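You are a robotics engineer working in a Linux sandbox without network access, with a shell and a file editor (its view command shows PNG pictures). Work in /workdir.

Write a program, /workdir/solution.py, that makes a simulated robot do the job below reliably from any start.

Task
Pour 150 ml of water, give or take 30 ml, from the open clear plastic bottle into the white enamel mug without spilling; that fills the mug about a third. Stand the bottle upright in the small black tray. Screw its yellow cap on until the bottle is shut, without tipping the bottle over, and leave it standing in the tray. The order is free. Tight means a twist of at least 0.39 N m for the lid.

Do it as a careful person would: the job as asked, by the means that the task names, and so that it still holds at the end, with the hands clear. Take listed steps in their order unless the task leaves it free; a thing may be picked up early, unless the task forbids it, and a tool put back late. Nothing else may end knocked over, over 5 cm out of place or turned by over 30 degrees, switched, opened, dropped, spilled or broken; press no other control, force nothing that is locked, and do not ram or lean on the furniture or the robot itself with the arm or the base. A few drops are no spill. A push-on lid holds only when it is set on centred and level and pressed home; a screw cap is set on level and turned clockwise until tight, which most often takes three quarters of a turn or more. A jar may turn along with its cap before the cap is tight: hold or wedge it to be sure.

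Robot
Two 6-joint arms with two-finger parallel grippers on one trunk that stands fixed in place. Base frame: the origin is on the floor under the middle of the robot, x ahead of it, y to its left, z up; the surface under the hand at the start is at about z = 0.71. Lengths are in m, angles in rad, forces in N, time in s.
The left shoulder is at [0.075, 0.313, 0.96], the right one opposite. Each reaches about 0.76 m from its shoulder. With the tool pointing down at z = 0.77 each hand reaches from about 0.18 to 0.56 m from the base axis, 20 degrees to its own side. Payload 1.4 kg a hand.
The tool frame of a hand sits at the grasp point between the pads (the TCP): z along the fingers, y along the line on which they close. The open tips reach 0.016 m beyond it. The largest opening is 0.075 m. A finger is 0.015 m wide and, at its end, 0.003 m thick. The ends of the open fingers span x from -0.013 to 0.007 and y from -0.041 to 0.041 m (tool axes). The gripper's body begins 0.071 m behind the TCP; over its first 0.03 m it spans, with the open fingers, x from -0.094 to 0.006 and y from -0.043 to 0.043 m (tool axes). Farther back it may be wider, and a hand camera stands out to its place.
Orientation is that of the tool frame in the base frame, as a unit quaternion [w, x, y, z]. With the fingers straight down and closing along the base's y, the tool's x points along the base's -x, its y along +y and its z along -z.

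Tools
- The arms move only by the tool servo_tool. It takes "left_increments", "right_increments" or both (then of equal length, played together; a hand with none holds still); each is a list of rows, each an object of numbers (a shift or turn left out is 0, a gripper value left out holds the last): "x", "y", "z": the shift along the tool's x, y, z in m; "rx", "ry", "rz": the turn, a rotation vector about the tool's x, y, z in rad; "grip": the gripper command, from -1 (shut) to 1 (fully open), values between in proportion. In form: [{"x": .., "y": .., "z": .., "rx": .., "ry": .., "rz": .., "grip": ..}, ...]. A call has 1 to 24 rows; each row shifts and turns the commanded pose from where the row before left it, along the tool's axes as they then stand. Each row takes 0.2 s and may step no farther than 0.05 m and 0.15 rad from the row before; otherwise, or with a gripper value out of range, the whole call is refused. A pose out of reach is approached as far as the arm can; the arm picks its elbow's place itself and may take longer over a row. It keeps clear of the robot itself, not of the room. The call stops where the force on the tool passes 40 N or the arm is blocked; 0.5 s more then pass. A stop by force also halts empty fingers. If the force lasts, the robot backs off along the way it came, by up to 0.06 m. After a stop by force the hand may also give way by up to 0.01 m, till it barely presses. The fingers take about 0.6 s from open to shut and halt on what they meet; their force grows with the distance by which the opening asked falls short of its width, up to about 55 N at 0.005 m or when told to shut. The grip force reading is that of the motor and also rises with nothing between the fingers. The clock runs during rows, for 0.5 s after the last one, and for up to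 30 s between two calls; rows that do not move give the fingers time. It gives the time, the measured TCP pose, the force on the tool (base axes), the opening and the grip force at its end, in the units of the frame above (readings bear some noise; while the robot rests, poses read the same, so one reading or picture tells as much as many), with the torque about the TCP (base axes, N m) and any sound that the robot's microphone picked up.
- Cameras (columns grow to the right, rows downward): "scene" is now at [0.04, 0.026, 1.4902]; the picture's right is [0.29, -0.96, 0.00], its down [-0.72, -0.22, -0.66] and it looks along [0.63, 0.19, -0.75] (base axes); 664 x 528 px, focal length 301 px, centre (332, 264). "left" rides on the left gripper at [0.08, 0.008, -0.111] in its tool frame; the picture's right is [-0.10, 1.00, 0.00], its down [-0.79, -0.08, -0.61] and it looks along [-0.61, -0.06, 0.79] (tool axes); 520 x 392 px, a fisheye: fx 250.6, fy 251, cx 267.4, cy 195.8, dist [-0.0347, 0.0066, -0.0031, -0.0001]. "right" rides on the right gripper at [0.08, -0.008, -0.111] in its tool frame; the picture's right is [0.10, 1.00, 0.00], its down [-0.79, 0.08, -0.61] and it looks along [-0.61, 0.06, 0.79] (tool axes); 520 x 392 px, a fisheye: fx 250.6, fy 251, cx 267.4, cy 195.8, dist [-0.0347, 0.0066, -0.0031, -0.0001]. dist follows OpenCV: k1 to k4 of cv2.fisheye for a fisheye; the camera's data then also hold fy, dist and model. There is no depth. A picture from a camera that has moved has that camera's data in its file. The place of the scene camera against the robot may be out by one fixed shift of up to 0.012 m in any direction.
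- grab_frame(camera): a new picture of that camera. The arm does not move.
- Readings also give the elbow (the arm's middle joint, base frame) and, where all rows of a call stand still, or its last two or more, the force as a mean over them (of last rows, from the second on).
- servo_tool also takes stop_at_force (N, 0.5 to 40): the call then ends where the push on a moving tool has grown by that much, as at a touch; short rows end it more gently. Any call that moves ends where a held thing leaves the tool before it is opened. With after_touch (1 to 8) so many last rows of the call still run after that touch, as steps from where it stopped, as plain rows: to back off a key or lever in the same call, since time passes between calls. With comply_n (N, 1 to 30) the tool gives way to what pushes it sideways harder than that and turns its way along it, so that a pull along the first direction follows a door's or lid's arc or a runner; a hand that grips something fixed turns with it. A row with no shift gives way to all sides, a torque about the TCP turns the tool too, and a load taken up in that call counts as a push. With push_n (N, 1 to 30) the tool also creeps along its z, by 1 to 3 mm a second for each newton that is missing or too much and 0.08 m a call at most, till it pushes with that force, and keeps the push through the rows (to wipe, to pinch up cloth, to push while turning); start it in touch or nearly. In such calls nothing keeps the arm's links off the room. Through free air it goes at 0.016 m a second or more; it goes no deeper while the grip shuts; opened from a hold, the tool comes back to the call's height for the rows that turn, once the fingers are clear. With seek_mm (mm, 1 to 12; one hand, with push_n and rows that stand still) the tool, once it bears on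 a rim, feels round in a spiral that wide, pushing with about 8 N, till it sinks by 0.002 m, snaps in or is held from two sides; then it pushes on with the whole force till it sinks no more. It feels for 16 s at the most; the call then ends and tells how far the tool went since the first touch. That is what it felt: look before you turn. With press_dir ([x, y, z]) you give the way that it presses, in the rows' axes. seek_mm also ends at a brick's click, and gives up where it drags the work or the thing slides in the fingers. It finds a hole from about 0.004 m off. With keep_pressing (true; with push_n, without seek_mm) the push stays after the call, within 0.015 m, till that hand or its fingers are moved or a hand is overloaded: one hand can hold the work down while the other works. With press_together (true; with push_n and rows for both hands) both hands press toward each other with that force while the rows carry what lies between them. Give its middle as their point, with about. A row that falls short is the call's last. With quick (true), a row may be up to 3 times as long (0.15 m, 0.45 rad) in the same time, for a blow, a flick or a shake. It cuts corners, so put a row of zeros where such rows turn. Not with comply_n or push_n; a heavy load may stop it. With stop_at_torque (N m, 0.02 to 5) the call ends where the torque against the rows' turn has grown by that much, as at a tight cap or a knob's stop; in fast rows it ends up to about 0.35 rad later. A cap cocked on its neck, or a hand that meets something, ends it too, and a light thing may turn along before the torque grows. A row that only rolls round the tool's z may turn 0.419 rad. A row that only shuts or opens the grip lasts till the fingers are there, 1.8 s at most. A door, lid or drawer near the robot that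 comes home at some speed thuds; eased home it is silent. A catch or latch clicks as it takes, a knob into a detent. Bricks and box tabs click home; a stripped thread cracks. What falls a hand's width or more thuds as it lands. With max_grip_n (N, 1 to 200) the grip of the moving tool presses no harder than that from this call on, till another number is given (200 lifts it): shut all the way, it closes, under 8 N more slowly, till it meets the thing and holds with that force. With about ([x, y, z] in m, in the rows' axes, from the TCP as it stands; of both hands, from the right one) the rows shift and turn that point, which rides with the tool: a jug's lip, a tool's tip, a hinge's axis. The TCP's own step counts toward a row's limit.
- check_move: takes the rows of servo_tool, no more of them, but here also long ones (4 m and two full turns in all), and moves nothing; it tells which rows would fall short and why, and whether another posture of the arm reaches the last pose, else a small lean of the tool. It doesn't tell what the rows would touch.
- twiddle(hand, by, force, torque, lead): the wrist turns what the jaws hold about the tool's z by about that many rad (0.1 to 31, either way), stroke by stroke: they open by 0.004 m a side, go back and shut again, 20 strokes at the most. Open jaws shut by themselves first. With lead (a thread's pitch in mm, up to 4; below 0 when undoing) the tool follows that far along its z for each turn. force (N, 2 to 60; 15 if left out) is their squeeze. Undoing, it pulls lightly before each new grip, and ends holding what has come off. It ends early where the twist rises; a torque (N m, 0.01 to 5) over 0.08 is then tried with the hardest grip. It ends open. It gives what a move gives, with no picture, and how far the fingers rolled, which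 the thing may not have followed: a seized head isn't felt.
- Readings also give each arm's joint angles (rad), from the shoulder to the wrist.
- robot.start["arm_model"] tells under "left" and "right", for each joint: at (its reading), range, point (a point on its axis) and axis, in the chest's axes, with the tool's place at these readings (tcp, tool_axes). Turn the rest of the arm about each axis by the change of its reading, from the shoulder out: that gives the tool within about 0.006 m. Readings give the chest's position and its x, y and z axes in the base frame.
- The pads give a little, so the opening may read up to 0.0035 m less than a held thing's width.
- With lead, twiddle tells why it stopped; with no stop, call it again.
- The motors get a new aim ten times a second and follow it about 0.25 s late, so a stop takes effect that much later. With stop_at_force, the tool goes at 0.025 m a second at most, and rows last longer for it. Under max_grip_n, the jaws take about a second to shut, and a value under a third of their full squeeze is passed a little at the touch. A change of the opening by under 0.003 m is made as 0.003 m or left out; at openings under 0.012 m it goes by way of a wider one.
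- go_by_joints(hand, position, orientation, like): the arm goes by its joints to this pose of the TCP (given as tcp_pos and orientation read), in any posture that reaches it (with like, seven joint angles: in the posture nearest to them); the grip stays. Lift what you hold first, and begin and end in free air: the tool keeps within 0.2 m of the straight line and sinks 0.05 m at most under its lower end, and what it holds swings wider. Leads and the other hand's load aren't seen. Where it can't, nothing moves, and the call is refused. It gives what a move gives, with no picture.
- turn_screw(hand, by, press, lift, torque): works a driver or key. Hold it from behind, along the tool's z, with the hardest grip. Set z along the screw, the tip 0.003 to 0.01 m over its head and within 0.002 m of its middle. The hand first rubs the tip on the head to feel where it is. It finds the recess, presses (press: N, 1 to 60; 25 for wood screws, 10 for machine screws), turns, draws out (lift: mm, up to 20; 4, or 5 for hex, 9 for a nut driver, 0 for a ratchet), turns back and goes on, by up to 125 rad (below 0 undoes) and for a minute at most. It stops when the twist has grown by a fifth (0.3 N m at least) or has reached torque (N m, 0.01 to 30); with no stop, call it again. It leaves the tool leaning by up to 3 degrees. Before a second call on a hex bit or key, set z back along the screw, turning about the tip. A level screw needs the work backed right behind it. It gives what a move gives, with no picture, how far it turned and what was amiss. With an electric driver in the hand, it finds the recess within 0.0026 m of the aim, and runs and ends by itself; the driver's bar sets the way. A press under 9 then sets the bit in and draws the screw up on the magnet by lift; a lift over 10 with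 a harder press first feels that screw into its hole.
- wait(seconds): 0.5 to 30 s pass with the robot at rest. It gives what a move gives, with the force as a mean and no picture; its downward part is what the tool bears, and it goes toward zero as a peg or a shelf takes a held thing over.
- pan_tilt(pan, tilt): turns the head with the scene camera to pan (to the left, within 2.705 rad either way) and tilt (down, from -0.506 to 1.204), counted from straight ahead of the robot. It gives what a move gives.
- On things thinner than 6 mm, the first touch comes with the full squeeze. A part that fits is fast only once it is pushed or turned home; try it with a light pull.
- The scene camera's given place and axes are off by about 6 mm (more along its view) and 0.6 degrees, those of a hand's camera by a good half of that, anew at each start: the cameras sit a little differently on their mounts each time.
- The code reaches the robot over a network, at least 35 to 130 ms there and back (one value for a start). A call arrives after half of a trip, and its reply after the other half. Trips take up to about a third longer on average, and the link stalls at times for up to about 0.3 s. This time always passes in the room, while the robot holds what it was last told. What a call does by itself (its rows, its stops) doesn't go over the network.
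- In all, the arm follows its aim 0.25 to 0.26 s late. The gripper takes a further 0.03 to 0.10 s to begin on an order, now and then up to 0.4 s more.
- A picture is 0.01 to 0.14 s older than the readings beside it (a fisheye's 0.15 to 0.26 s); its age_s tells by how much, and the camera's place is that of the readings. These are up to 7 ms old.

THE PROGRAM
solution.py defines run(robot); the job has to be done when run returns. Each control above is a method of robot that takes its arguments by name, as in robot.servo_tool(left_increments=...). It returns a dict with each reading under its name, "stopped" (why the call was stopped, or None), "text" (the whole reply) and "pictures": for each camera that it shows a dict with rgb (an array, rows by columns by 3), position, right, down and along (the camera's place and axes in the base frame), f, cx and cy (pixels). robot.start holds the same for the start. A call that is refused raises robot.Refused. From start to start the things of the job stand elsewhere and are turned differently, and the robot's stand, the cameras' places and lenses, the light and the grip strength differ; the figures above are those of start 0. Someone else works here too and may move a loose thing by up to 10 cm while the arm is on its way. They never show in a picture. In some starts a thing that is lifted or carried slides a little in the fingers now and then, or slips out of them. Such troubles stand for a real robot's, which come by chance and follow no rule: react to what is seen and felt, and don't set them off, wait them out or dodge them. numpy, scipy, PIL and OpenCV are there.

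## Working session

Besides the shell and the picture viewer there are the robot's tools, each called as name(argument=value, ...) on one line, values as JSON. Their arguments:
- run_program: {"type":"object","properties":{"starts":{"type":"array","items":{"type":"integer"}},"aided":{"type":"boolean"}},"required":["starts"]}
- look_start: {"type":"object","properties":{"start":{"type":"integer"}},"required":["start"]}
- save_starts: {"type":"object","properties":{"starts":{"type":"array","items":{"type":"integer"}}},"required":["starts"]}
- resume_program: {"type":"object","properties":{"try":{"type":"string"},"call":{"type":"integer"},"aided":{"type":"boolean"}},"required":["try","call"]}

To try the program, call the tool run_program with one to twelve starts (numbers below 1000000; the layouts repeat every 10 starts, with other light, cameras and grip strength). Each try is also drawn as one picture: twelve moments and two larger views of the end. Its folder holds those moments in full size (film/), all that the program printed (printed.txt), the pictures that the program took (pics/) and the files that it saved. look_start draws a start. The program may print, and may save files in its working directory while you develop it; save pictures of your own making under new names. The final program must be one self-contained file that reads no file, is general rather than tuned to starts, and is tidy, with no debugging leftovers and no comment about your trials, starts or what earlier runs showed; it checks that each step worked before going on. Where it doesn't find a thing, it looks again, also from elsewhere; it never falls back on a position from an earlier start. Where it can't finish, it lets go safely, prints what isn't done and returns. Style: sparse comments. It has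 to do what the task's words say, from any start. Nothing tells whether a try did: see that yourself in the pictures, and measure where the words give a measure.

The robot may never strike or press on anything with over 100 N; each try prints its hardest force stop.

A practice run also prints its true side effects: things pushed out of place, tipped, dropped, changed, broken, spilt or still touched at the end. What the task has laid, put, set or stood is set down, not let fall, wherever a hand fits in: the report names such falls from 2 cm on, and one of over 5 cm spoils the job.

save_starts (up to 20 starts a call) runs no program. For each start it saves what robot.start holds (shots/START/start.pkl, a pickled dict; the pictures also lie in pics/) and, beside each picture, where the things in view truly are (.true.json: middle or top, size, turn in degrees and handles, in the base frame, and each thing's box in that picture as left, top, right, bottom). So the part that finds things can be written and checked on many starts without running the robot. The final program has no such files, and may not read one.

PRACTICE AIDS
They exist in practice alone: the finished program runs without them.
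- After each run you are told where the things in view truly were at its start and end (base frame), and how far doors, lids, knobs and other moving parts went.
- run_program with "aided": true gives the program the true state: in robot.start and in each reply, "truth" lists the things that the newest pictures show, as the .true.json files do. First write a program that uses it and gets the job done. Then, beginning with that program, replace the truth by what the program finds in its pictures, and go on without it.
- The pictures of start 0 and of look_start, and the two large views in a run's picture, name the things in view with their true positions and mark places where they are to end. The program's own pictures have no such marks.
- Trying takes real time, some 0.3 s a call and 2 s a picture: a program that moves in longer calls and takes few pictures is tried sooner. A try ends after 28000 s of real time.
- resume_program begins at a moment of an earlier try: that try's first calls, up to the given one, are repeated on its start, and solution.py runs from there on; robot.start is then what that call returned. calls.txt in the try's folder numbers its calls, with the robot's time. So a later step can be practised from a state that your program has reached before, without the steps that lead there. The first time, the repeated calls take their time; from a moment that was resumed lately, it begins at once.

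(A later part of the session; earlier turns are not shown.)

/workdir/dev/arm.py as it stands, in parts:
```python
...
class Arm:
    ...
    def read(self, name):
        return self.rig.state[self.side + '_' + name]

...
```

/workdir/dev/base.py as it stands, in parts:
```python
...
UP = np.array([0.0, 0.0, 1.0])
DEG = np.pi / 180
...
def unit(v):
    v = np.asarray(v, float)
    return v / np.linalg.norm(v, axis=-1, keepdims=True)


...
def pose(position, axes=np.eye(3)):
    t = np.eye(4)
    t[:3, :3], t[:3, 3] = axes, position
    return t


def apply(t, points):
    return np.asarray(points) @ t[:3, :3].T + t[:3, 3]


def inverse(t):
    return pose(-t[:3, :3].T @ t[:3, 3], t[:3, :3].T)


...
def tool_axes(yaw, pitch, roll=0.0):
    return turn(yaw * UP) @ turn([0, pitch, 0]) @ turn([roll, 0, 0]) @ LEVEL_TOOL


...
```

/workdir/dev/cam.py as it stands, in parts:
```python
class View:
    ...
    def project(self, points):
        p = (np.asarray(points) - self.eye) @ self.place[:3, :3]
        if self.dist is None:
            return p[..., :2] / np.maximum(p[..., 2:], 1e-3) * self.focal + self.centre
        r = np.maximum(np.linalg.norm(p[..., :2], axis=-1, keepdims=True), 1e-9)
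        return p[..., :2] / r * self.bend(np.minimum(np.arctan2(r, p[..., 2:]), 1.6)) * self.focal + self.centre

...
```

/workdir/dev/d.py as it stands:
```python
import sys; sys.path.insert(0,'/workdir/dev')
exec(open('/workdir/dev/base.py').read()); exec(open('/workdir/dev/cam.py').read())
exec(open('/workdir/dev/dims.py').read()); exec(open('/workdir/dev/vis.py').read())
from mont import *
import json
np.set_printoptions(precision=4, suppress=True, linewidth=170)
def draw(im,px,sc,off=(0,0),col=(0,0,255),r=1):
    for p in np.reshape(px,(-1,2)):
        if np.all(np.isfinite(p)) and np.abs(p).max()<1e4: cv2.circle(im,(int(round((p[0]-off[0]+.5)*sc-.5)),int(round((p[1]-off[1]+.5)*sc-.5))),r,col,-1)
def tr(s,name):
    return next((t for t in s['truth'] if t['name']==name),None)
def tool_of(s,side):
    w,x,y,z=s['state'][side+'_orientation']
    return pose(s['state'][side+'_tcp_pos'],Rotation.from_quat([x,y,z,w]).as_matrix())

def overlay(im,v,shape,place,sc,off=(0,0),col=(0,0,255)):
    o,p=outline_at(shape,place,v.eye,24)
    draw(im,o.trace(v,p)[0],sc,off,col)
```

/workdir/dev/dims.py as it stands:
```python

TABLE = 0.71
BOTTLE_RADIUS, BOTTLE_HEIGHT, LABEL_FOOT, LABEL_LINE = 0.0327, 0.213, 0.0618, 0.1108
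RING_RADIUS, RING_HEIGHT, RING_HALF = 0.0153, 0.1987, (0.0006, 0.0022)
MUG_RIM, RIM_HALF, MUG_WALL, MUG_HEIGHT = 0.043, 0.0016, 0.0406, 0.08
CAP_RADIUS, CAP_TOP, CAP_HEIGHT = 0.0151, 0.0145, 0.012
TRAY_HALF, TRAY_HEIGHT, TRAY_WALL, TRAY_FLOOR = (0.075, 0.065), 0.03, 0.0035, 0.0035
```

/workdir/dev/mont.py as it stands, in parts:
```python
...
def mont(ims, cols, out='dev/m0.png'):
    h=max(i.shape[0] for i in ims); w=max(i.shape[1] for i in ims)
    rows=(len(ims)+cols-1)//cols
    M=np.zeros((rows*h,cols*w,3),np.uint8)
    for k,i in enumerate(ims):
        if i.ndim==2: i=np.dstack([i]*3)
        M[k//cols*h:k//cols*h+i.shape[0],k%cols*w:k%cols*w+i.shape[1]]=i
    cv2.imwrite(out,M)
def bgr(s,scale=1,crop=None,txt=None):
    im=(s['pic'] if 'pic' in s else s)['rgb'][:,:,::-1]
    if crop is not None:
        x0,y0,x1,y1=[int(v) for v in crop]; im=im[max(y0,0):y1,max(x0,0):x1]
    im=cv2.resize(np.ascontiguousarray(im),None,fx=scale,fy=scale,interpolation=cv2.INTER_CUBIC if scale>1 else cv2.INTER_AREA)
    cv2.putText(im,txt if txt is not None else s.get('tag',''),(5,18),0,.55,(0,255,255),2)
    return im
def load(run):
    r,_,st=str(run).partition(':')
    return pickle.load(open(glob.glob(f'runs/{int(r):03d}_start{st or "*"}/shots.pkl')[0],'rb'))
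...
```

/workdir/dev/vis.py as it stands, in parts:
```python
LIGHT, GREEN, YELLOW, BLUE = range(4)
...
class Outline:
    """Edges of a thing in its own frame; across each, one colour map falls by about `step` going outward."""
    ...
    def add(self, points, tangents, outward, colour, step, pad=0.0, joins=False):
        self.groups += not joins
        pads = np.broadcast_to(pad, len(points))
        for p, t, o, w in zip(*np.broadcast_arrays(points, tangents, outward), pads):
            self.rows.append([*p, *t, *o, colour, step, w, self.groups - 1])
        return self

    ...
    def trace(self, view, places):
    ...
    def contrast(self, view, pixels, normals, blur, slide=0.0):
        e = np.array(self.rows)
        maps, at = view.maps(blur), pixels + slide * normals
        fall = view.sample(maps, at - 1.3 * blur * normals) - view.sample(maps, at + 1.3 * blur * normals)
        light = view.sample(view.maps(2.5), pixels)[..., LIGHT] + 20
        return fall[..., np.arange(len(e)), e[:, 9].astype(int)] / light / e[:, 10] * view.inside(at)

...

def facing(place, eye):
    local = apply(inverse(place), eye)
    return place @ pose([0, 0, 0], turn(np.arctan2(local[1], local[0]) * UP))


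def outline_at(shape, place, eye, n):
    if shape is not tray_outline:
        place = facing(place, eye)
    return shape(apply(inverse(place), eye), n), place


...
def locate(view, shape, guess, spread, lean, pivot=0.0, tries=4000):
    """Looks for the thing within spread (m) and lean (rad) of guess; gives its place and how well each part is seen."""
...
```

View /workdir/dev/m0.png

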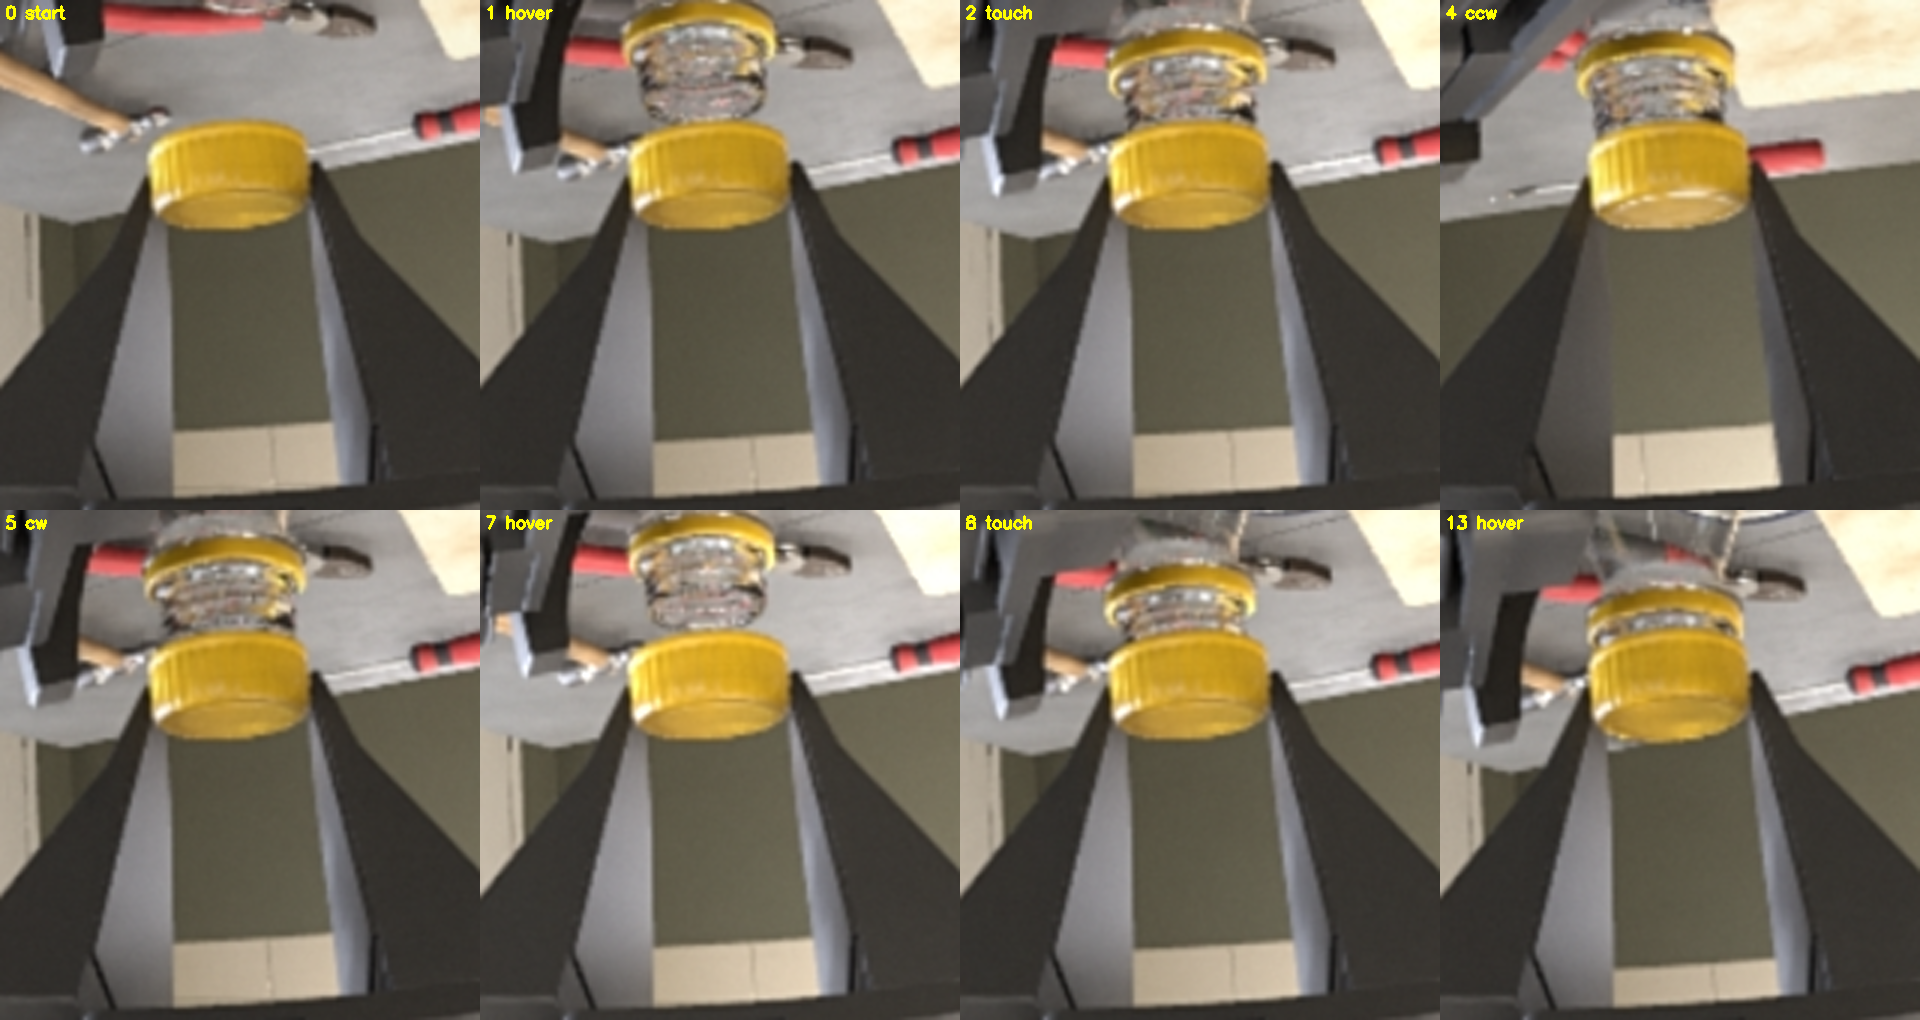

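```bash
cd /workdir; cat > dev/t3.py <<'EOF'
exec(open('dev/d.py').read())
def CAPGRASP(p):
    ax = tool_axes(0, p * DEG)
    return pose(np.array([0, 0, 0.0025]) - ax @ [0.007, 0, 0.016], ax)
for run,idx in ((15,range(0,14)),(13,range(0,12)),(14,range(0,30,2))):
  S=load(run)
  for i in idx:
    if i>=len(S): break
    s=S[i]
    if s['camera']!='left': continue
    v=View(s['pic']); T=tool_of(s,'left')
    c,b=tr(s,'lid'),tr(s,'water bottle')
    if not c or not b: continue
    C,sc=locate(v,cap_outline,T@inverse(CAPGRASP(50)),0.006,0.04,0.006)
    rel=np.array(b['centre'])+[0,0,-.1065+RING_HEIGHT]-(np.array(c['centre'])-[0,0,.006])
    g=pose(C[:3,3]+rel-RING_HEIGHT*C[:3,2],C[:3,:3])
    B,sb=locate(v,ring_outline,g,0.006,0.02,RING_HEIGHT)
    f=unit((C[:3,3]-v.eye)*[1,1,0]); F=np.array([f,np.cross(UP,f),UP])
    m=apply(B,RING_HEIGHT*UP)-C[:3,3]
    z=C[:3,2]; f2=unit(f-z*(f@z)); F2=np.array([f2,np.cross(z,f2),z])
    print(run,i,f"{s['tag']:7s}",'true',(F@rel*1000).round(1),'meas',(F2@m*1000).round(1),'err',((F2@m-F@rel)*1000).round(1),'cap in tool',(apply(inverse(T),C[:3,3])*1000).round(1),(F@z/DEG)[:2].round(1),(F@B[:3,2]/DEG)[:2].round(1),sc.round(2),sb.round(2))
EOF
python3 dev/t3.py
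```

```text
15 0 start   true [ -9.    6.7 -46.8] meas [ -3.5   6.8 -47.2] err [ 5.5  0.1 -0.4] cap in tool [ 8.7  0.4 15.9] [0.6 0. ] [0.6 0.4] [0.97 0.94 0.84] [0.89]
15 1 hover   true [ -3.1  -0.5 -22.8] meas [  2.9  -0.2 -24. ] err [ 6.1  0.2 -1.2] cap in tool [ 8.5  0.3 15.9] [0.9 0.1] [1. 0.] [0.97 0.96 0.79] [0.89]
15 2 touch   true [ -5.8   0.4 -14.8] meas [  0.9   0.8 -16.3] err [ 6.7  0.4 -1.5] cap in tool [ 8.9  0.4 15.8] [0.2 0.3] [ 0.5 -0. ] [0.98 0.96 0.79] [0.85]
15 3 press   true [ -4.5  -0.  -14.8] meas [  2.9   0.5 -16.4] err [ 7.4  0.6 -1.6] cap in tool [ 8.7  0.3 15.6] [0.6 0.4] [0.6 0.4] [0.98 0.96 0.79] [0.86]
15 4 ccw     true [ -5.7  -2.2 -14.8] meas [  2.6  -1.5 -16.7] err [ 8.3  0.7 -1.9] cap in tool [ 9.1  0.  15.2] [ 0.8 -0.7] [ 1.1 -0.7] [0.93 0.88 0.37] [0.82]
15 5 cw      true [ -8.1   0.4 -15.8] meas [ -1.5   0.4 -15.4] err [ 6.5 -0.1  0.4] cap in tool [ 8.6  0.1 16. ] [ 0.2 -0. ] [0.2 0.2] [0.98 0.96 0.76] [0.79]
15 6 off     true [ -4.5  -0.  -36.8] meas [  2.5  -0.3 -37.2] err [ 6.9 -0.3 -0.4] cap in tool [ 8.9  0.1 15.5] [1.1 0. ] [1.  0.2] [0.97 0.93 0.8 ] [0.92]
15 7 hover   true [  4.5   0.  -25.8] meas [  9.6   0.2 -27.1] err [ 5.1  0.1 -1.3] cap in tool [ 8.5  0.3 15.9] [0.8 0.1] [ 1.1 -0.1] [0.99 0.96 0.8 ] [0.85]
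15 8 touch   true [  3.6  -0.4 -14.8] meas [ 10.9  -0.8 -16.2] err [ 7.3 -0.4 -1.4] cap in tool [ 9.   0.1 15.6] [0.6 0.1] [0.8 0.4] [0.97 0.94 0.8 ] [0.84]
15 9 press   true [  2.7  -0.9 -14.8] meas [ 11.   -1.2 -15.7] err [ 8.3 -0.3 -0.9] cap in tool [ 9.   0.3 15.8] [ 0.9 -0. ] [ 0.9 -0.2] [0.98 0.94 0.79] [0.82]
15 10 ccw     true [  1.    0.2 -14.8] meas [ 10.7   0.3 -16.5] err [ 9.8  0.1 -1.7] cap in tool [ 9.1  0.1 15.5] [ 0.9 -0.1] [ 1.1 -0.2] [0.93 0.81 0.36] [0.8]
15 11 cw      true [ 0.9  0.4 -7.8] meas [ 8.1 -0.1 -9.4] err [ 7.2 -0.6 -1.6] cap in tool [ 8.5  0.6 16. ] [1.  0.1] [0.8 0. ] [0.98 0.79 0.82] [0.81]
15 12 off     true [ 1.4  1.8 -7.8] meas [ 6.  -0.2 -8.8] err [ 4.7 -2.  -1. ] cap in tool [ 8.9  0.3 15.8] [ 1.4 -0.3] [ 1.  -0.4] [0.99 0.83 0.72] [0.77]
15 13 hover   true [ 2.7  1.4 -7.8] meas [ 6.2 -0.1 -8.7] err [ 3.5 -1.5 -0.9] cap in tool [ 8.8  0.1 15.8] [0.2 0.2] [ 0. -0.] [0.98 0.85 0.87] [0.8]
13 0 start   true [ -9.    6.7 -46.8] meas [ -3.1   6.8 -47.3] err [ 5.8  0.1 -0.5] cap in tool [ 8.8  0.2 16.1] [0.7 0. ] [0.6 0.3] [0.98 0.95 0.82] [0.91]
13 1 hover   true [  0.   -2.2 -25.8] meas [  6.5  -1.3 -27.3] err [ 6.5  0.9 -1.5] cap in tool [ 9.   0.  15.9] [0.9 0.1] [0.9 0.2] [0.98 0.96 0.79] [0.8]
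13 2 near    true [ -0.4  -1.3 -14.8] meas [  7.5  -1.5 -16.1] err [ 8.  -0.2 -1.3] cap in tool [ 8.7  0.  16. ] [ 0.5 -0.1] [0.4 0.3] [0.98 0.88 0.78] [0.86]
13 3 touch   true [ -1.8  -0.9 -15.8] meas [  6.   -1.2 -15.6] err [ 7.8 -0.3  0.2] cap in tool [ 8.5  0.5 15.9] [-0.1 -0. ] [0.3 0.1] [0.98 0.92 0.75] [0.83]
13 4 press   true [ -0.9  -0.4 -14.8] meas [  6.7  -1.  -15.9] err [ 7.6 -0.6 -1.1] cap in tool [ 8.9  0.2 15.9] [-0.3  0. ] [-0. -0.] [0.99 0.88 0.73] [0.86]
13 5 turn20  true [ 0.   0.  -7.8] meas [ 6.7 -0.  -9. ] err [ 6.7 -0.  -1.2] cap in tool [ 8.8  0.1 16.1] [1.2 0.6] [1.3 1.1] [0.96 0.9  0.8 ] [0.8]
13 6 turn40  true [ 0.   0.  -8.8] meas [ 5.6  0.1 -0.5] err [5.6 0.1 8.3] cap in tool [12.7 -0.1 24.2] [-0.8  1.2] [-0.9  1.6] [0.58 1.   0.28] [0.86]
13 7 turn60  true [ 0.   0.  -7.8] meas [ 6.1 -0.  -0.7] err [ 6.1 -0.   7.1] cap in tool [13.5  0.3 23.1] [-0.8  1.4] [-1.2  1.9] [0.6  1.   0.13] [0.86]
13 8 open    true [ 0.   0.  -7.8] meas [ 6.9  0.1 -1.2] err [6.9 0.1 6.6] cap in tool [13.1  0.3 22.4] [-1.3  1.3] [-1.6  1.7] [0.55 1.   0.09] [0.86]
13 9 back    true [ 0.   0.  -7.8] meas [ 5.2 -0.2 -8.1] err [ 5.2 -0.2 -0.3] cap in tool [10.4 -0.3 19.3] [0.8 0.1] [0.7 0.2] [0.79 0.77 0.98] [0.83]
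13 10 grip    true [-0.4  0.9 -7.8] meas [ 6.4 -0.2 -8.4] err [ 6.8 -1.1 -0.6] cap in tool [11.1  0.3 17.8] [1.6 0. ] [1.5 0.3] [0.95 0.82 0.93] [0.78]
13 11 turn20  true [ 0.   0.  -6.8] meas [ 5.8 -0.1 -7.9] err [ 5.8 -0.1 -1.1] cap in tool [11.2  0.3 17.7] [1.  0.3] [0.8 0.6] [0.85 0.86 0.79] [0.8]
14 0 start   true [ 0.4 -0.9 -6.8] meas [ 6.7 -0.  -7.5] err [ 6.3  0.9 -0.7] cap in tool [12.1  0.  21.2] [1.8 0.4] [1.6 0.3] [0.9  0.67 0.86] [0.82]
14 2 turn30  true [-0.5 -0.8 -5.8] meas [ 7.3  0.3 -7.9] err [ 7.9  1.2 -2.1] cap in tool [12.3 -0.1 21.5] [0.8 1.2] [0.7 1.1] [0.79 0.84 0.54] [0.85]
14 4 turn60  true [-0.  -1.  -4.8] meas [ 8.   0.4 -1.9] err [8.1 1.4 2.9] cap in tool [16.9  0.  24.4] [-0.9  1.5] [-1.6  1.5] [0.9  1.   0.03] [0.8]
14 6 grip    true [ 0.   0.  -5.8] meas [ 8.2 -0.1 -7.4] err [ 8.2 -0.1 -1.6] cap in tool [12.7  0.1 19. ] [ 2.1 -0.2] [ 1.9 -0.2] [0.95 0.6  0.84] [0.71]
14 8 turn30  true [ 0.   0.  -4.8] meas [ 6.   0.2 -6.4] err [ 6.   0.2 -1.6] cap in tool [12.4 -0.4 19. ] [1.1 1.4] [0.8 1.6] [0.8  0.68 0.67] [0.64]
14 10 turn60  true [ 1.  -0.1 -4.8] meas [ 6.8  0.2 -7.6] err [ 5.8  0.3 -2.8] cap in tool [26.6  0.1 13.7] [-2.5  0.4] [-3.2  1.1] [0.95 0.65 0.  ] [0.71]
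14 12 grip    true [ 0.4 -0.9 -4.8] meas [ 9.1 -0.3 -7.3] err [ 8.7  0.6 -2.5] cap in tool [ 9.7  0.3 15.7] [ 1.8 -0.1] [ 1.6 -0. ] [0.97 0.49 0.82] [0.7]
14 14 turn30  true [ 0.2 -1.4 -4.8] meas [ 7.4  0.3 -6.9] err [ 7.2  1.7 -2.1] cap in tool [13.6  0.1 12.7] [1.3 1.6] [1.1 1.9] [0.93 0.75 0.66] [0.74]
14 16 turn60  true [ 3.  -0.1 -5.8] meas [ 7.2  0.1 -7.7] err [ 4.2  0.2 -1.9] cap in tool [26.8  0.2  9.8] [-2.2  0.6] [-2.8  1.3] [0.93 0.73 0.  ] [0.69]
14 18 grip    true [ 1.3 -0.5 -4.8] meas [ 7.6  0.  -0.5] err [6.2 0.5 4.3] cap in tool [12.5 -0.6 15.6] [1.6 0.3] [0.8 0.5] [0.93 0.64 0.85] [0.52]
14 20 turn30  true [ 1.7 -1.1 -4.8] meas [ 5.9  0.1 -6.5] err [ 4.3  1.2 -1.7] cap in tool [17.4 -0.3 12.6] [-0.   1.2] [-0.2  1.7] [0.84 0.74 0.61] [0.7]
14 22 turn60  true [ 3.  -0.  -5.8] meas [ 8.5  0.1 -8.2] err [ 5.5  0.1 -2.4] cap in tool [24.7 -4.3 11.9] [-1. -0.] [-1.6  0.7] [0.96 0.68 0.  ] [0.64]
14 24 grip    true [ 1.3 -0.5 -4.8] meas [ 7.6 -0.2 -7.1] err [ 6.2  0.2 -2.3] cap in tool [14.  -0.1 15.7] [ 1.1 -0.3] [ 1.  -0.4] [0.9  0.51 0.76] [0.61]
14 26 turn30  true [ 2.2 -0.2 -4.8] meas [ 6.4  0.1 -6.9] err [ 4.2  0.3 -2.1] cap in tool [26.9 -0.5 13.6] [0.3 0.6] [-0.1  1.3] [0.88 0.61 0.76] [0.6]
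14 28 turn60  true [ 1.   2.  -4.8] meas [ 7.9  0.3 -7.8] err [ 7.  -1.7 -3. ] cap in tool [23.4 -7.7 14.5] [-1.1 -0.5] [-1.8  0. ] [0.91 0.68 0.  ] [0.62]
```

```bash
cd /workdir; cat > dev/t4.py <<'EOF'
exec(open('dev/d.py').read())
ims=[]
for cam in ('left','right'):
  for i in range(10):
    d=pickle.load(open(f'shots/{i}/start.pkl','rb'))
    p=d['pictures'][cam]; v=View(p); T=tool_of({'state':d},cam)
    c=v.project(apply(T,[0,0,0])); off=(int(c[0])-85,int(c[1])-50)
    im=bgr(p,2.2,(off[0],off[1],off[0]+170,off[1]+100),f'{cam[0]}{i}')
    w=d[cam+'_gripper_width']/2
    pts=[[0.007,s*w,z] for s in (1,-1) for z in (0.016,0,-0.016)]+[[-0.003,s*w,0.016] for s in (1,-1)]
    draw(im,v.project(apply(T,pts)),2.2,off)
    ims.append(im)
    if i<4: print(cam,(inverse(T)@v.place)[:3,3], (inverse(T)@v.place)[:3,2],p['f'],p['cx'],p['cy'])
mont(ims,5)
EOF
python3 dev/t4.py
```

```text
left [ 0.0804  0.0081 -0.1107] [-0.6104 -0.0594  0.7899] 250.6 267.4 195.8
left [ 0.0805  0.008  -0.1106] [-0.6096 -0.0606  0.7904] 250.6 267.4 195.8
left [ 0.0801  0.0077 -0.1111] [-0.6096 -0.0598  0.7904] 250.6 267.4 195.8
left [ 0.0799  0.0077 -0.111 ] [-0.6095 -0.0606  0.7904] 250.6 267.4 195.8
right [ 0.0806 -0.0078 -0.1107] [-0.6099  0.0595  0.7902] 250.6 267.4 195.8
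right [ 0.0805 -0.0076 -0.1109] [-0.6098  0.0588  0.7903] 250.6 267.4 195.8
right [ 0.0805 -0.0078 -0.1107] [-0.6093  0.061   0.7906] 250.6 267.4 195.8
right [ 0.0805 -0.0079 -0.1106] [-0.6098  0.0607  0.7902] 250.6 267.4 195.8
```

View /workdir/dev/m0.png

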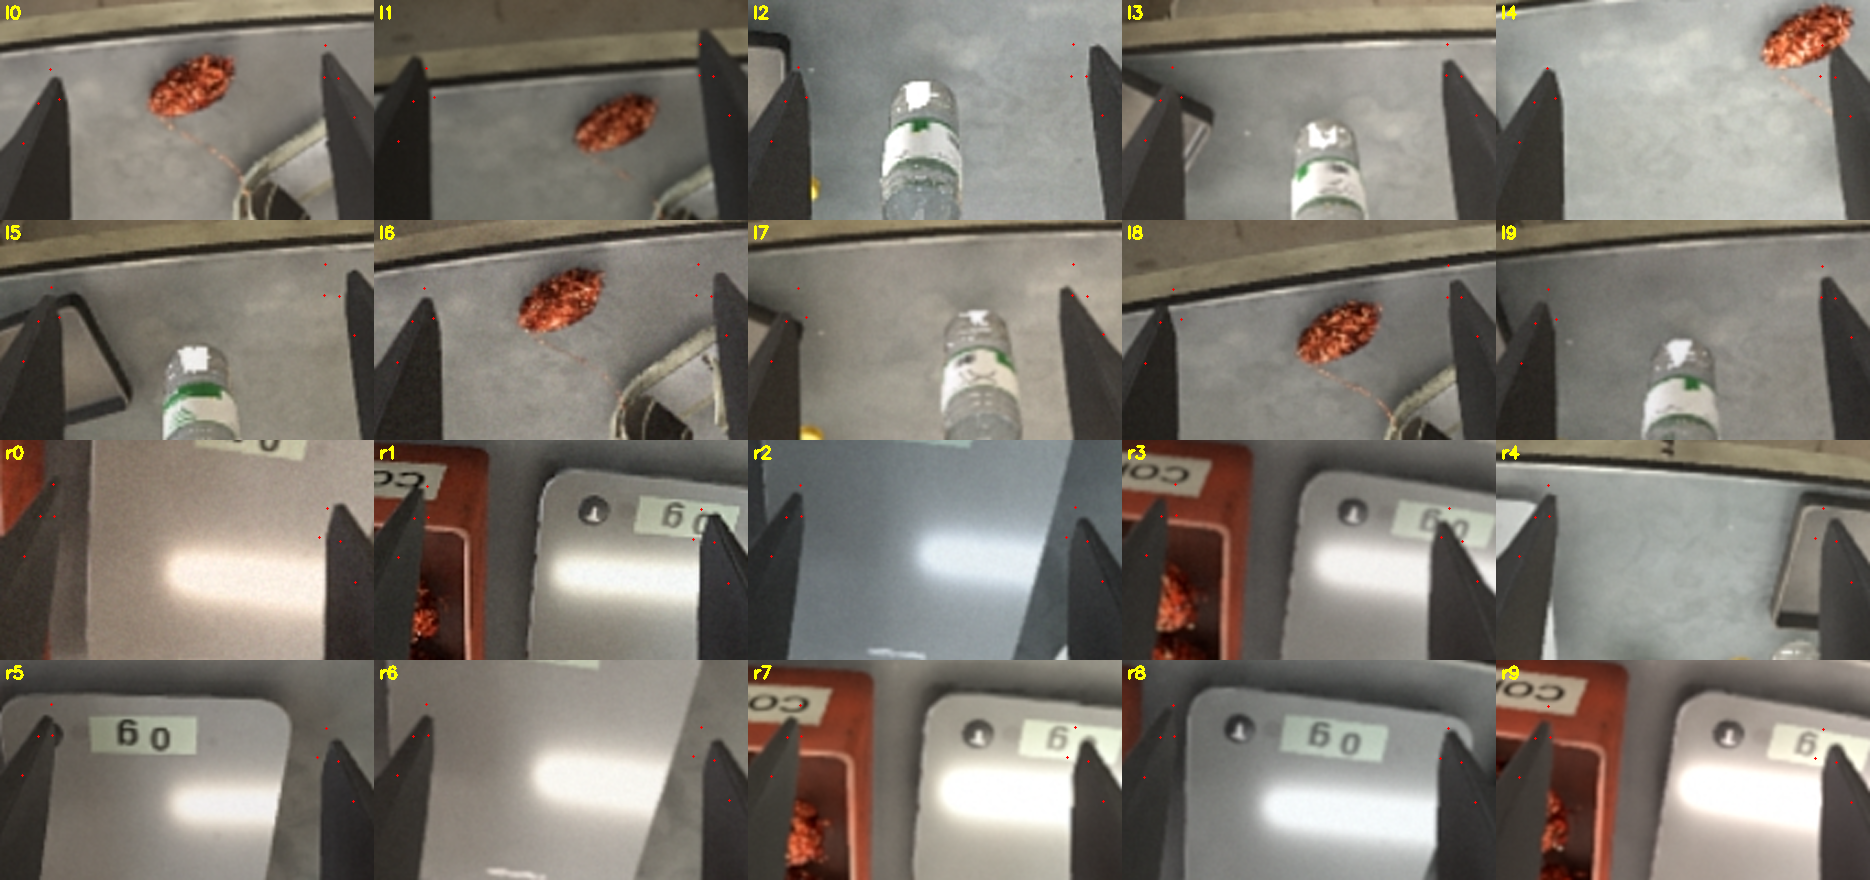

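```bash
cd /workdir; python3 - <<'EOF'
s=open('dev/vis.py').read()
s=s.replace('''def facing(place, eye):''','''def finger_outline(eye, n):
    o = Outline()
    for mirror in ([1, 1, 1], [1, -1, 1]):
        for (a, b), side in zip(np.array(FINGER_EDGES) * mirror, (-1, 1)):
            o.add(np.linspace(a, b, n // 2), unit(b - a), [0, side * mirror[1], 0], LIGHT, -0.3)
    return o


def facing(place, eye):''')
s=s.replace('''    if shape is not tray_outline:
        place = facing(place, eye)''','''    if shape not in (tray_outline, finger_outline):
        place = facing(place, eye)''')
open('dev/vis.py','w').write(s)
s=open('dev/dims.py').read()
s=s.replace('0.0153, 0.1987','0.0146, 0.1987')
s+='FINGER_EDGES = (((-0.006, 0.0375, 0.0136), (-0.035, 0.0375, -0.010)), ((0.007, 0.041, 0.012), (0.007, 0.052, -0.016)))\n'
open('dev/dims.py','w').write(s)
EOF
cat > dev/cal3.py <<'EOF'
exec(open('dev/d.py').read())
D=[]
for cam in ('left','right'):
  for i in range(20):
    d=pickle.load(open(f'shots/{i}/start.pkl','rb'))
    D.append((cam,i,d['pictures'][cam],View(d['pictures'][cam]),tool_of({'state':d},cam)))
E=np.array(FINGER_EDGES)
for it in range(4):
    FINGER_EDGES=E
    res=[];sh=[];ims=[]
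    for cam,i,p,v,T in D:
        P,sup=locate(v,finger_outline,T,0.008,0.006,tries=1500)
        sh.append((inverse(T)@P)[:3,3])
        o,pl=outline_at(finger_outline,P,v.eye,24); px,nm=o.trace(v,pl)
        st=np.arange(-4,4.01,.25); c=o.contrast(v,px,nm,0.8,st[:,None,None]); k=c.argmax(0)
        dist=np.linalg.norm(apply(pl,np.array(o.rows)[:,:3])-v.eye,axis=1)
        res.append(np.where(c.max(0)>.6,st[k]*dist/250,np.nan))
        if it==3:
            print(cam[0],i,(sh[-1]*1000).round(1),sup.round(2),end=' | ' if i%2==0 else '\n')
            if i<5:
                c=v.project(apply(T,[0,0,0])); off=(int(c[0])-105,int(c[1])-50)
                im=bgr(p,1.8,(off[0],off[1],off[0]+210,off[1]+130),f'{cam[0]}{i}'); overlay(im,v,finger_outline,P,1.8,off); ims.append(im)
    r=np.nanmedian(np.array(res).reshape(-1,2,12),0); sh=np.array(sh)
    print((r*1000).round(1), 'mean shift',sh.mean(0)*1000,'sd',sh.std(0)*1000)
    if it==3: break
    E=E.copy()
    for e,side in ((0,-1),(1,1)):
        a,b=np.polyfit(np.linspace(0,1,12),r[e],1)
        if e==0: E[0,0,0]-=b*2.2; E[0,1,0]-=(a+b)*2.2
        else: E[1,0,1]+=b; E[1,1,1]+=a+b
    E[:,:,[0,2]]+=sh.mean(0)[[0,2]]
print(E.round(4).tolist()); mont(ims,5)
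EOF
python3 dev/cal3.py
```

```text
[[ 0.6  0.6  0.4  0.2  0.  -0.2 -0.4 -0.7 -1.  -1.2 -1.5 -1.8]
 [ 2.   1.5  1.1  0.7  0.3  0.  -0.1 -0.1 -0.1  0.   0.   0. ]] mean shift [-3.4473  0.9525 -6.3794] sd [3.4849 2.758  6.7326]
[[ 0.5  0.5  0.3  0.3  0.2  0.  -0.1 -0.2 -0.4 -0.6 -0.8 -0.9]
 [ 0.9  0.6  0.3  0.  -0.3 -0.5 -0.4 -0.3 -0.1  0.   0.1  0.3]] mean shift [ 0.1164  0.9524 -0.5629] sd [3.5122 2.697  6.1982]
[[ 0.3  0.2  0.2  0.2  0.1  0.1  0.  -0.1 -0.2 -0.3 -0.4 -0.6]
 [ 0.6  0.3  0.1 -0.1 -0.4 -0.5 -0.5 -0.3 -0.1  0.   0.2  0.4]] mean shift [-0.0727  1.0002  0.0646] sd [3.5981 2.73   6.3281]
l 0 [-3.7  0.6  5.4] [0.92 0.71 1.   1.  ] | l 1 [ 5.8 -0.4 -0. ] [0.97 0.78 1.   0.8 ]
l 2 [ 5.3  3.  -7.1] [0.99 0.75 1.   0.67] | l 3 [-3.6 -0.8  0.1] [1.   0.92 0.92 0.67]
l 4 [ 1.8  2.1 -0.4] [1.   0.89 1.   0.6 ] | l 5 [ 5.2  3.4 -9.4] [1.   0.75 0.92 0.65]
l 6 [ 2.1  3.1 -5.1] [1.   0.82 1.   0.92] | l 7 [-4.4 -3.8 -1.8] [1.   0.75 1.   0.66]
l 8 [ 1.1 -0.6 -5.9] [1.   0.64 1.   0.92] | l 9 [-0.7 -0.8 -2.4] [1.   0.92 1.   0.44]
l 10 [-0.5  2.   3.8] [0.99 0.92 1.   1.  ] | l 11 [0.8 0.3 3.6] [1.   1.   0.87 0.83]
l 12 [-0.   1.   2.8] [0.86 0.83 1.   0.83] | l 13 [ 3.3 -2.3 -3.3] [1.   0.83 1.   0.74]
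l 14 [-0.5  1.3  1.9] [0.97 0.77 1.   0.46] | l 15 [-1.9 -1.8 -3. ] [1.   0.92 0.87 0.54]
l 16 [ 0.4 -0.4 -1.1] [1.   1.   0.81 0.74] | l 17 [-2.5 -4.1  2.5] [1.   0.92 1.   0.75]
l 18 [ 4.   2.6 -6.6] [1.   0.83 1.   0.83] | l 19 [ 3.8 -0.  -8.2] [1.   0.83 1.   0.71]
r 0 [3.4 2.  2.2] [1.   0.54 0.58 0.19] | r 1 [-10.2   9.1  20.2] [1.   0.67 0.42 0.  ]
r 2 [ 0.6  0.8 -2. ] [0.83 0.97 1.   0.23] | r 3 [-2.6 -2.4 -0.4] [1.   0.92 0.4  0.14]
r 4 [-0.4  2.1 -1.1] [0.82 0.81 1.   0.75] | r 5 [ 0.2  1.2 -2.6] [1.   0.92 1.   0.33]
r 6 [ 0.9  2.4 -3.8] [1.   1.   1.   0.35] | r 7 [ 1.7  0.3 -6.2] [1.   0.75 0.39 0.24]
r 8 [ 1.4 -0.2  1.5] [0.81 0.56 0.44 0.01] | r 9 [ 0.3  1.3 -4.5] [1.   1.   0.32 0.  ]
r 10 [1.6 1.4 0.8] [1.   0.47 0.45 0.09] | r 11 [-8.3  8.2 23.1] [1.   0.75 0.42 0.08]
r 12 [4.3 2.4 1.2] [0.98 0.75 1.   0.6 ] | r 13 [ 2.8 -2.2  1.3] [1.   1.   0.4  0.32]
r 14 [0.6 1.3 0.2] [0.77 0.9  1.   0.87] | r 15 [-0.4  1.8  2.9] [1.   1.   1.   0.25]
r 16 [-0.2 -1.1 -3.6] [0.98 0.81 1.   0.28] | r 17 [-2.2 -1.9  0.6] [1.   1.   0.43 0.39]
r 18 [-9.   6.5 10.1] [0.8  0.46 0.67 0.  ] | r 19 [ 0.2  2.7 -2.9] [1.   0.92 0.29 0.08]
[[ 0.   0.2  0.2  0.2  0.2  0.1  0.   0.  -0.1 -0.2 -0.3 -0.3]
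 [ 0.6  0.3  0.1 -0.1 -0.4 -0.5 -0.5 -0.3 -0.1  0.1  0.3  0.4]] mean shift [0.0117 1.0132 0.0713] sd [3.5663 2.7161 6.2963]
[[[-0.0134, 0.0375, 0.0067], [-0.0319, 0.0375, -0.0169]], [[0.0036, 0.0427, 0.0051], [0.0036, 0.0512, -0.0229]]]
```

View /workdir/dev/m0.png

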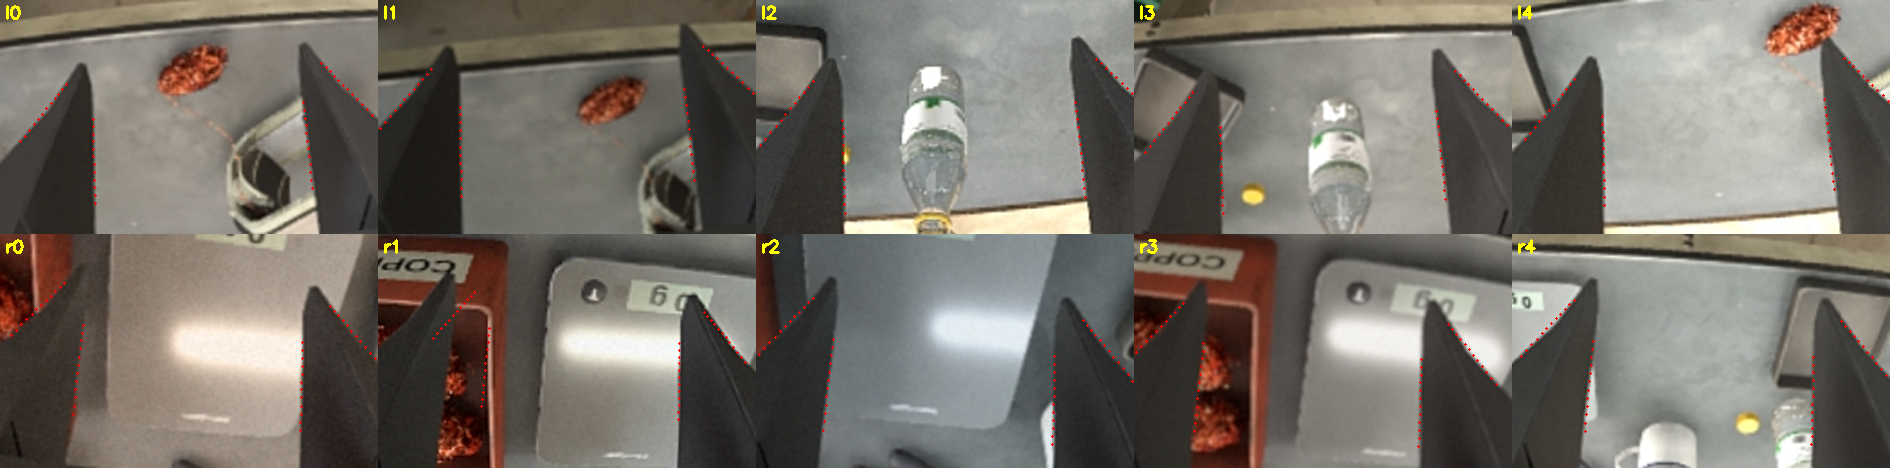

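```bash
cd /workdir; cat > dev/cal4.py <<'EOF'
exec(open('dev/d.py').read())
ims=[]
for i in (2,4,12,14):
    d=pickle.load(open(f'shots/{i}/start.pkl','rb')); p=d['pictures']['left']; v=View(p); T=tool_of({'state':d},'left')
    c=v.project(apply(T,[0.003,0.0375,0.012])); off=(int(c[0])-25,int(c[1])-25)
    im=bgr(p,6,(off[0],off[1],off[0]+80,off[1]+90),f'{i} w {d["left_gripper_width"]}')
    pts=[[0.007,0.0375,z] for z in np.arange(0.016,-.03,-.005)]
    draw(im,v.project(apply(T,pts)),6,off,r=2)
    draw(im,v.project(apply(T,np.linspace([-0.003,.0375,.016],[-.06,.0375,-.03],12))),6,off,(0,255,0),2)
    draw(im,v.project(apply(T,np.linspace([0.007,.0405,.016],[.006,.0645,-.045],12))),6,off,(255,0,0),2)
    ims.append(im)
mont(ims,4)
EOF
python3 dev/cal4.py
```

```text
(no output)
```

View /workdir/dev/m0.png

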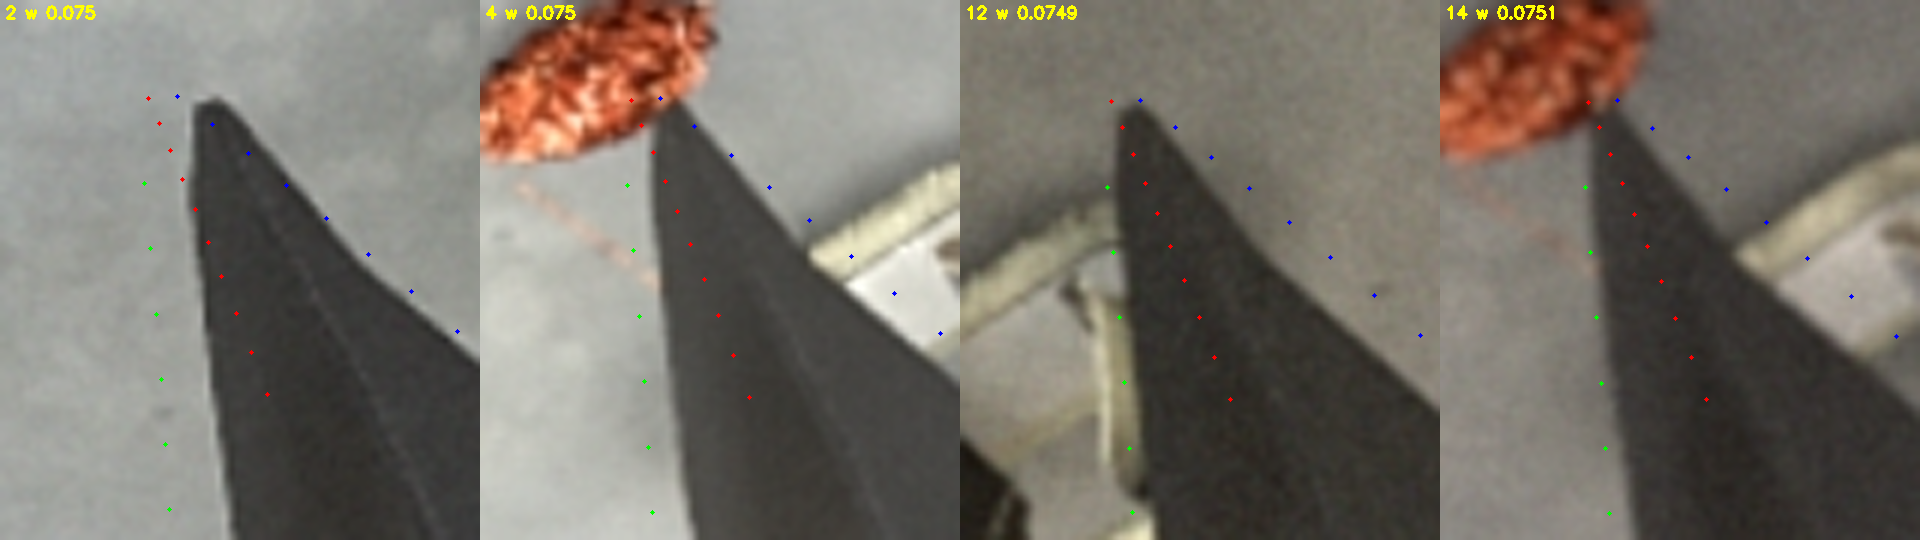

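```bash
cd /workdir; python3 - <<'EOF'
s=open('dev/vis.py').read()
s=s.replace('''        for (a, b), side in zip(np.array(FINGER_EDGES) * mirror, (-1, 1)):
            o.add(np.linspace(a, b, n // 2), unit(b - a), [0, side * mirror[1], 0], LIGHT, -0.3)''','''        for (a, b), side, joins in zip(np.array(FINGER_EDGES) * mirror, (-1, -1, 1), (False, True, False)):
            o.add(np.linspace(a, b, n // 2), unit(b - a), [0, side * mirror[1], 0], LIGHT, -0.3, joins=joins)''')
open('dev/vis.py','w').write(s)
s=open('dev/dims.py').read()
s=s[:s.index('FINGER_EDGES')]+'FINGER_EDGES = (((0.005, 0.0375, 0.016), (-0.002, 0.0375, 0.016)), ((-0.006, 0.0375, 0.0136), (-0.035, 0.0375, -0.010)), ((0.007, 0.041, 0.014), (0.007, 0.0455, -0.004)))\n'
open('dev/dims.py','w').write(s)
s=open('dev/cal3.py').read()
s=s.replace('reshape(-1,2,12)','reshape(-1,3,12)')
s=s.replace('''    for e,side in ((0,-1),(1,1)):
        a,b=np.polyfit(np.linspace(0,1,12),r[e],1)
        if e==0: E[0,0,0]-=b*2.2; E[0,1,0]-=(a+b)*2.2
        else: E[1,0,1]+=b; E[1,1,1]+=a+b
    E[:,:,[0,2]]+=sh.mean(0)[[0,2]]''','''    for e,side in ((0,-1),(1,-1),(2,1)):
        a,b=np.polyfit(np.linspace(0,1,12),r[e],1)
        E[e,0,1]+=side*b; E[e,1,1]+=side*(a+b)
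    m=sh.mean(0); u=unit([-.077,0,.127]); m=m*[1,0,1]; al=m@u
    E[:,:,[0,2]]+=(m-al*u)[[0,2]]; E[:,:,1]-=al*.0375/.148''')
s=s.replace("        sh.append((inverse(T)@P)[:3,3])","        sh.append(np.r_[(inverse(T)@P)[:3,3],sup.min()])")
s=s.replace("sh=np.array(sh)","sh=np.array(sh); sh=sh[sh[:,3]>.5,:3]; print(len(sh))").replace("(sh[-1]*1000)","(sh[-1][:3]*1000)")
open('dev/cal3.py','w').write(s)
EOF
python3 dev/cal3.py
```

```text
17
[[ 0.   0.   0.   0.   0.   0.   0.   0.1  0.2  0.1  0.   0. ]
 [-0.2 -0.3 -0.5 -0.6 -0.7 -0.9 -1.1 -1.5 -1.8 -2.  -2.3 -2.5]
 [ 0.4  0.3  0.3  0.1  0.1  0.  -0.1 -0.1 -0.3 -0.3 -0.4 -0.5]] mean shift [-1.817   1.3944 -1.6131] sd [2.5945 1.809  4.8491]
23
[[ 0.   0.   0.   0.   0.   0.   0.   0.   0.1  0.   0.   0. ]
 [-0.2 -0.2  0.   0.   0.2  0.2  0.   0.   0.  -0.2 -0.2 -0.3]
 [ 0.1  0.1  0.   0.   0.   0.   0.   0.   0.   0.  -0.1 -0.1]] mean shift [ 0.1404  0.9365 -0.0572] sd [2.5482 1.8662 4.2862]
23
[[ 0.   0.   0.   0.   0.   0.   0.   0.   0.   0.   0.   0. ]
 [-0.2 -0.2  0.   0.   0.2  0.2  0.1  0.   0.   0.   0.  -0.2]
 [ 0.   0.   0.   0.   0.   0.   0.   0.   0.   0.   0.   0. ]] mean shift [-0.0278  1.0333 -0.0182] sd [2.5568 1.8506 4.2837]
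l 0 [-5.3  0.4  7. ] [0.95 1.   1.   1.  ] | l 1 [ 4.7 -0.5  1.6] [0.86 0.8  0.86 0.73]
l 2 [ 4.2  2.9 -5.9] [1. 1. 1. 1.] | l 3 [-5. -1.  2.] [1.   1.   0.46 0.76]
l 4 [0.6 2.2 0.8] [1. 1. 1. 1.] | l 5 [ 3.9  3.5 -8.1] [1.   1.   0.84 0.55]
l 6 [ 0.9  3.1 -3.9] [0.97 1.   1.   1.  ] | l 7 [-5.7 -4.  -0.5] [1.   1.   0.5  0.77]
l 8 [-0.4 -0.7 -4.6] [1. 1. 1. 1.] | l 9 [-1.8 -0.9 -0.5] [1.   1.   1.   0.23]
l 10 [-1.9  1.8  5.5] [0.99 1.   1.   1.  ] | l 11 [-0.5  0.2  5.4] [1.   1.   0.87 0.92]
l 12 [-1.3  1.2  4.6] [0.94 1.   1.   1.  ] | l 13 [ 2.  -2.4 -1.7] [1.   1.   0.58 0.59]
l 14 [-2.1  1.1  3.6] [0.99 0.98 1.   0.96] | l 15 [-3.2 -2.1 -1.1] [1.   1.   0.85 0.35]
l 16 [-1.1 -0.5  1. ] [1.   1.   0.92 0.5 ] | l 17 [-3.9 -4.3  4.8] [1.   1.   1.   0.52]
l 18 [ 2.7  2.5 -5.5] [1. 1. 1. 1.] | l 19 [ 2.5 -0.1 -6.8] [1.   1.   1.   0.55]
r 0 [1.6 2.3 3.1] [1.   0.98 0.23 0.33] | r 1 [ 2.8  0.6 -3.5] [1.   1.   0.17 0.79]
r 2 [-1.1  1.  -0.6] [0.64 1.   0.92 0.7 ] | r 3 [-3.9 -2.3  1. ] [1.   1.   0.48 0.33]
r 4 [-1.8  2.4  0.8] [0.93 1.   1.   0.98] | r 5 [-1.3  1.7 -0.4] [0.96 1.   0.56 1.  ]
r 6 [-0.7  2.6 -2.4] [0.93 1.   1.   0.91] | r 7 [ 0.2  0.6 -4.9] [1.   1.   0.23 0.47]
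r 8 [-3.9  2.1  8.4] [0.95 0.74 0.58 0.  ] | r 9 [-1.9  1.8 -2. ] [1.   1.   0.15 0.34]
r 10 [-0.5  1.8  2.1] [1.   0.95 0.18 0.3 ] | r 11 [ 6.1 -1.6 -4.3] [1.   1.   0.26 0.76]
r 12 [3.  2.7 2.9] [0.99 1.   1.   1.  ] | r 13 [ 1.3 -2.2  2.6] [1.   1.   0.19 0.52]
r 14 [-0.7  1.6  1.7] [0.5  0.55 1.   1.  ] | r 15 [-1.9  1.9  3.8] [1.   1.   0.82 0.92]
r 16 [-1.7 -1.  -2.3] [0.61 1.   0.9  0.81] | r 17 [-3.9 -1.8  2.5] [1.   1.   0.18 0.58]
r 18 [-8.1  5.5  7.1] [0.93 0.66 0.62 0.  ] | r 19 [-1.8  3.  -1.5] [1.   1.   0.38 0.36]
23
[[ 0.   0.   0.   0.   0.   0.   0.   0.   0.   0.   0.   0. ]
 [-0.2 -0.2  0.   0.   0.2  0.2  0.1  0.   0.   0.  -0.2 -0.2]
 [ 0.   0.   0.   0.   0.   0.   0.   0.   0.   0.   0.   0. ]] mean shift [-0.0004  1.0331  0.0018] sd [2.556  1.8504 4.2834]
[[[0.003, 0.0376, 0.0148], [-0.004, 0.0375, 0.0148]], [[-0.008, 0.0376, 0.0124], [-0.037, 0.0401, -0.0112]], [[0.005, 0.0417, 0.0128], [0.005, 0.045, -0.0052]]]
```

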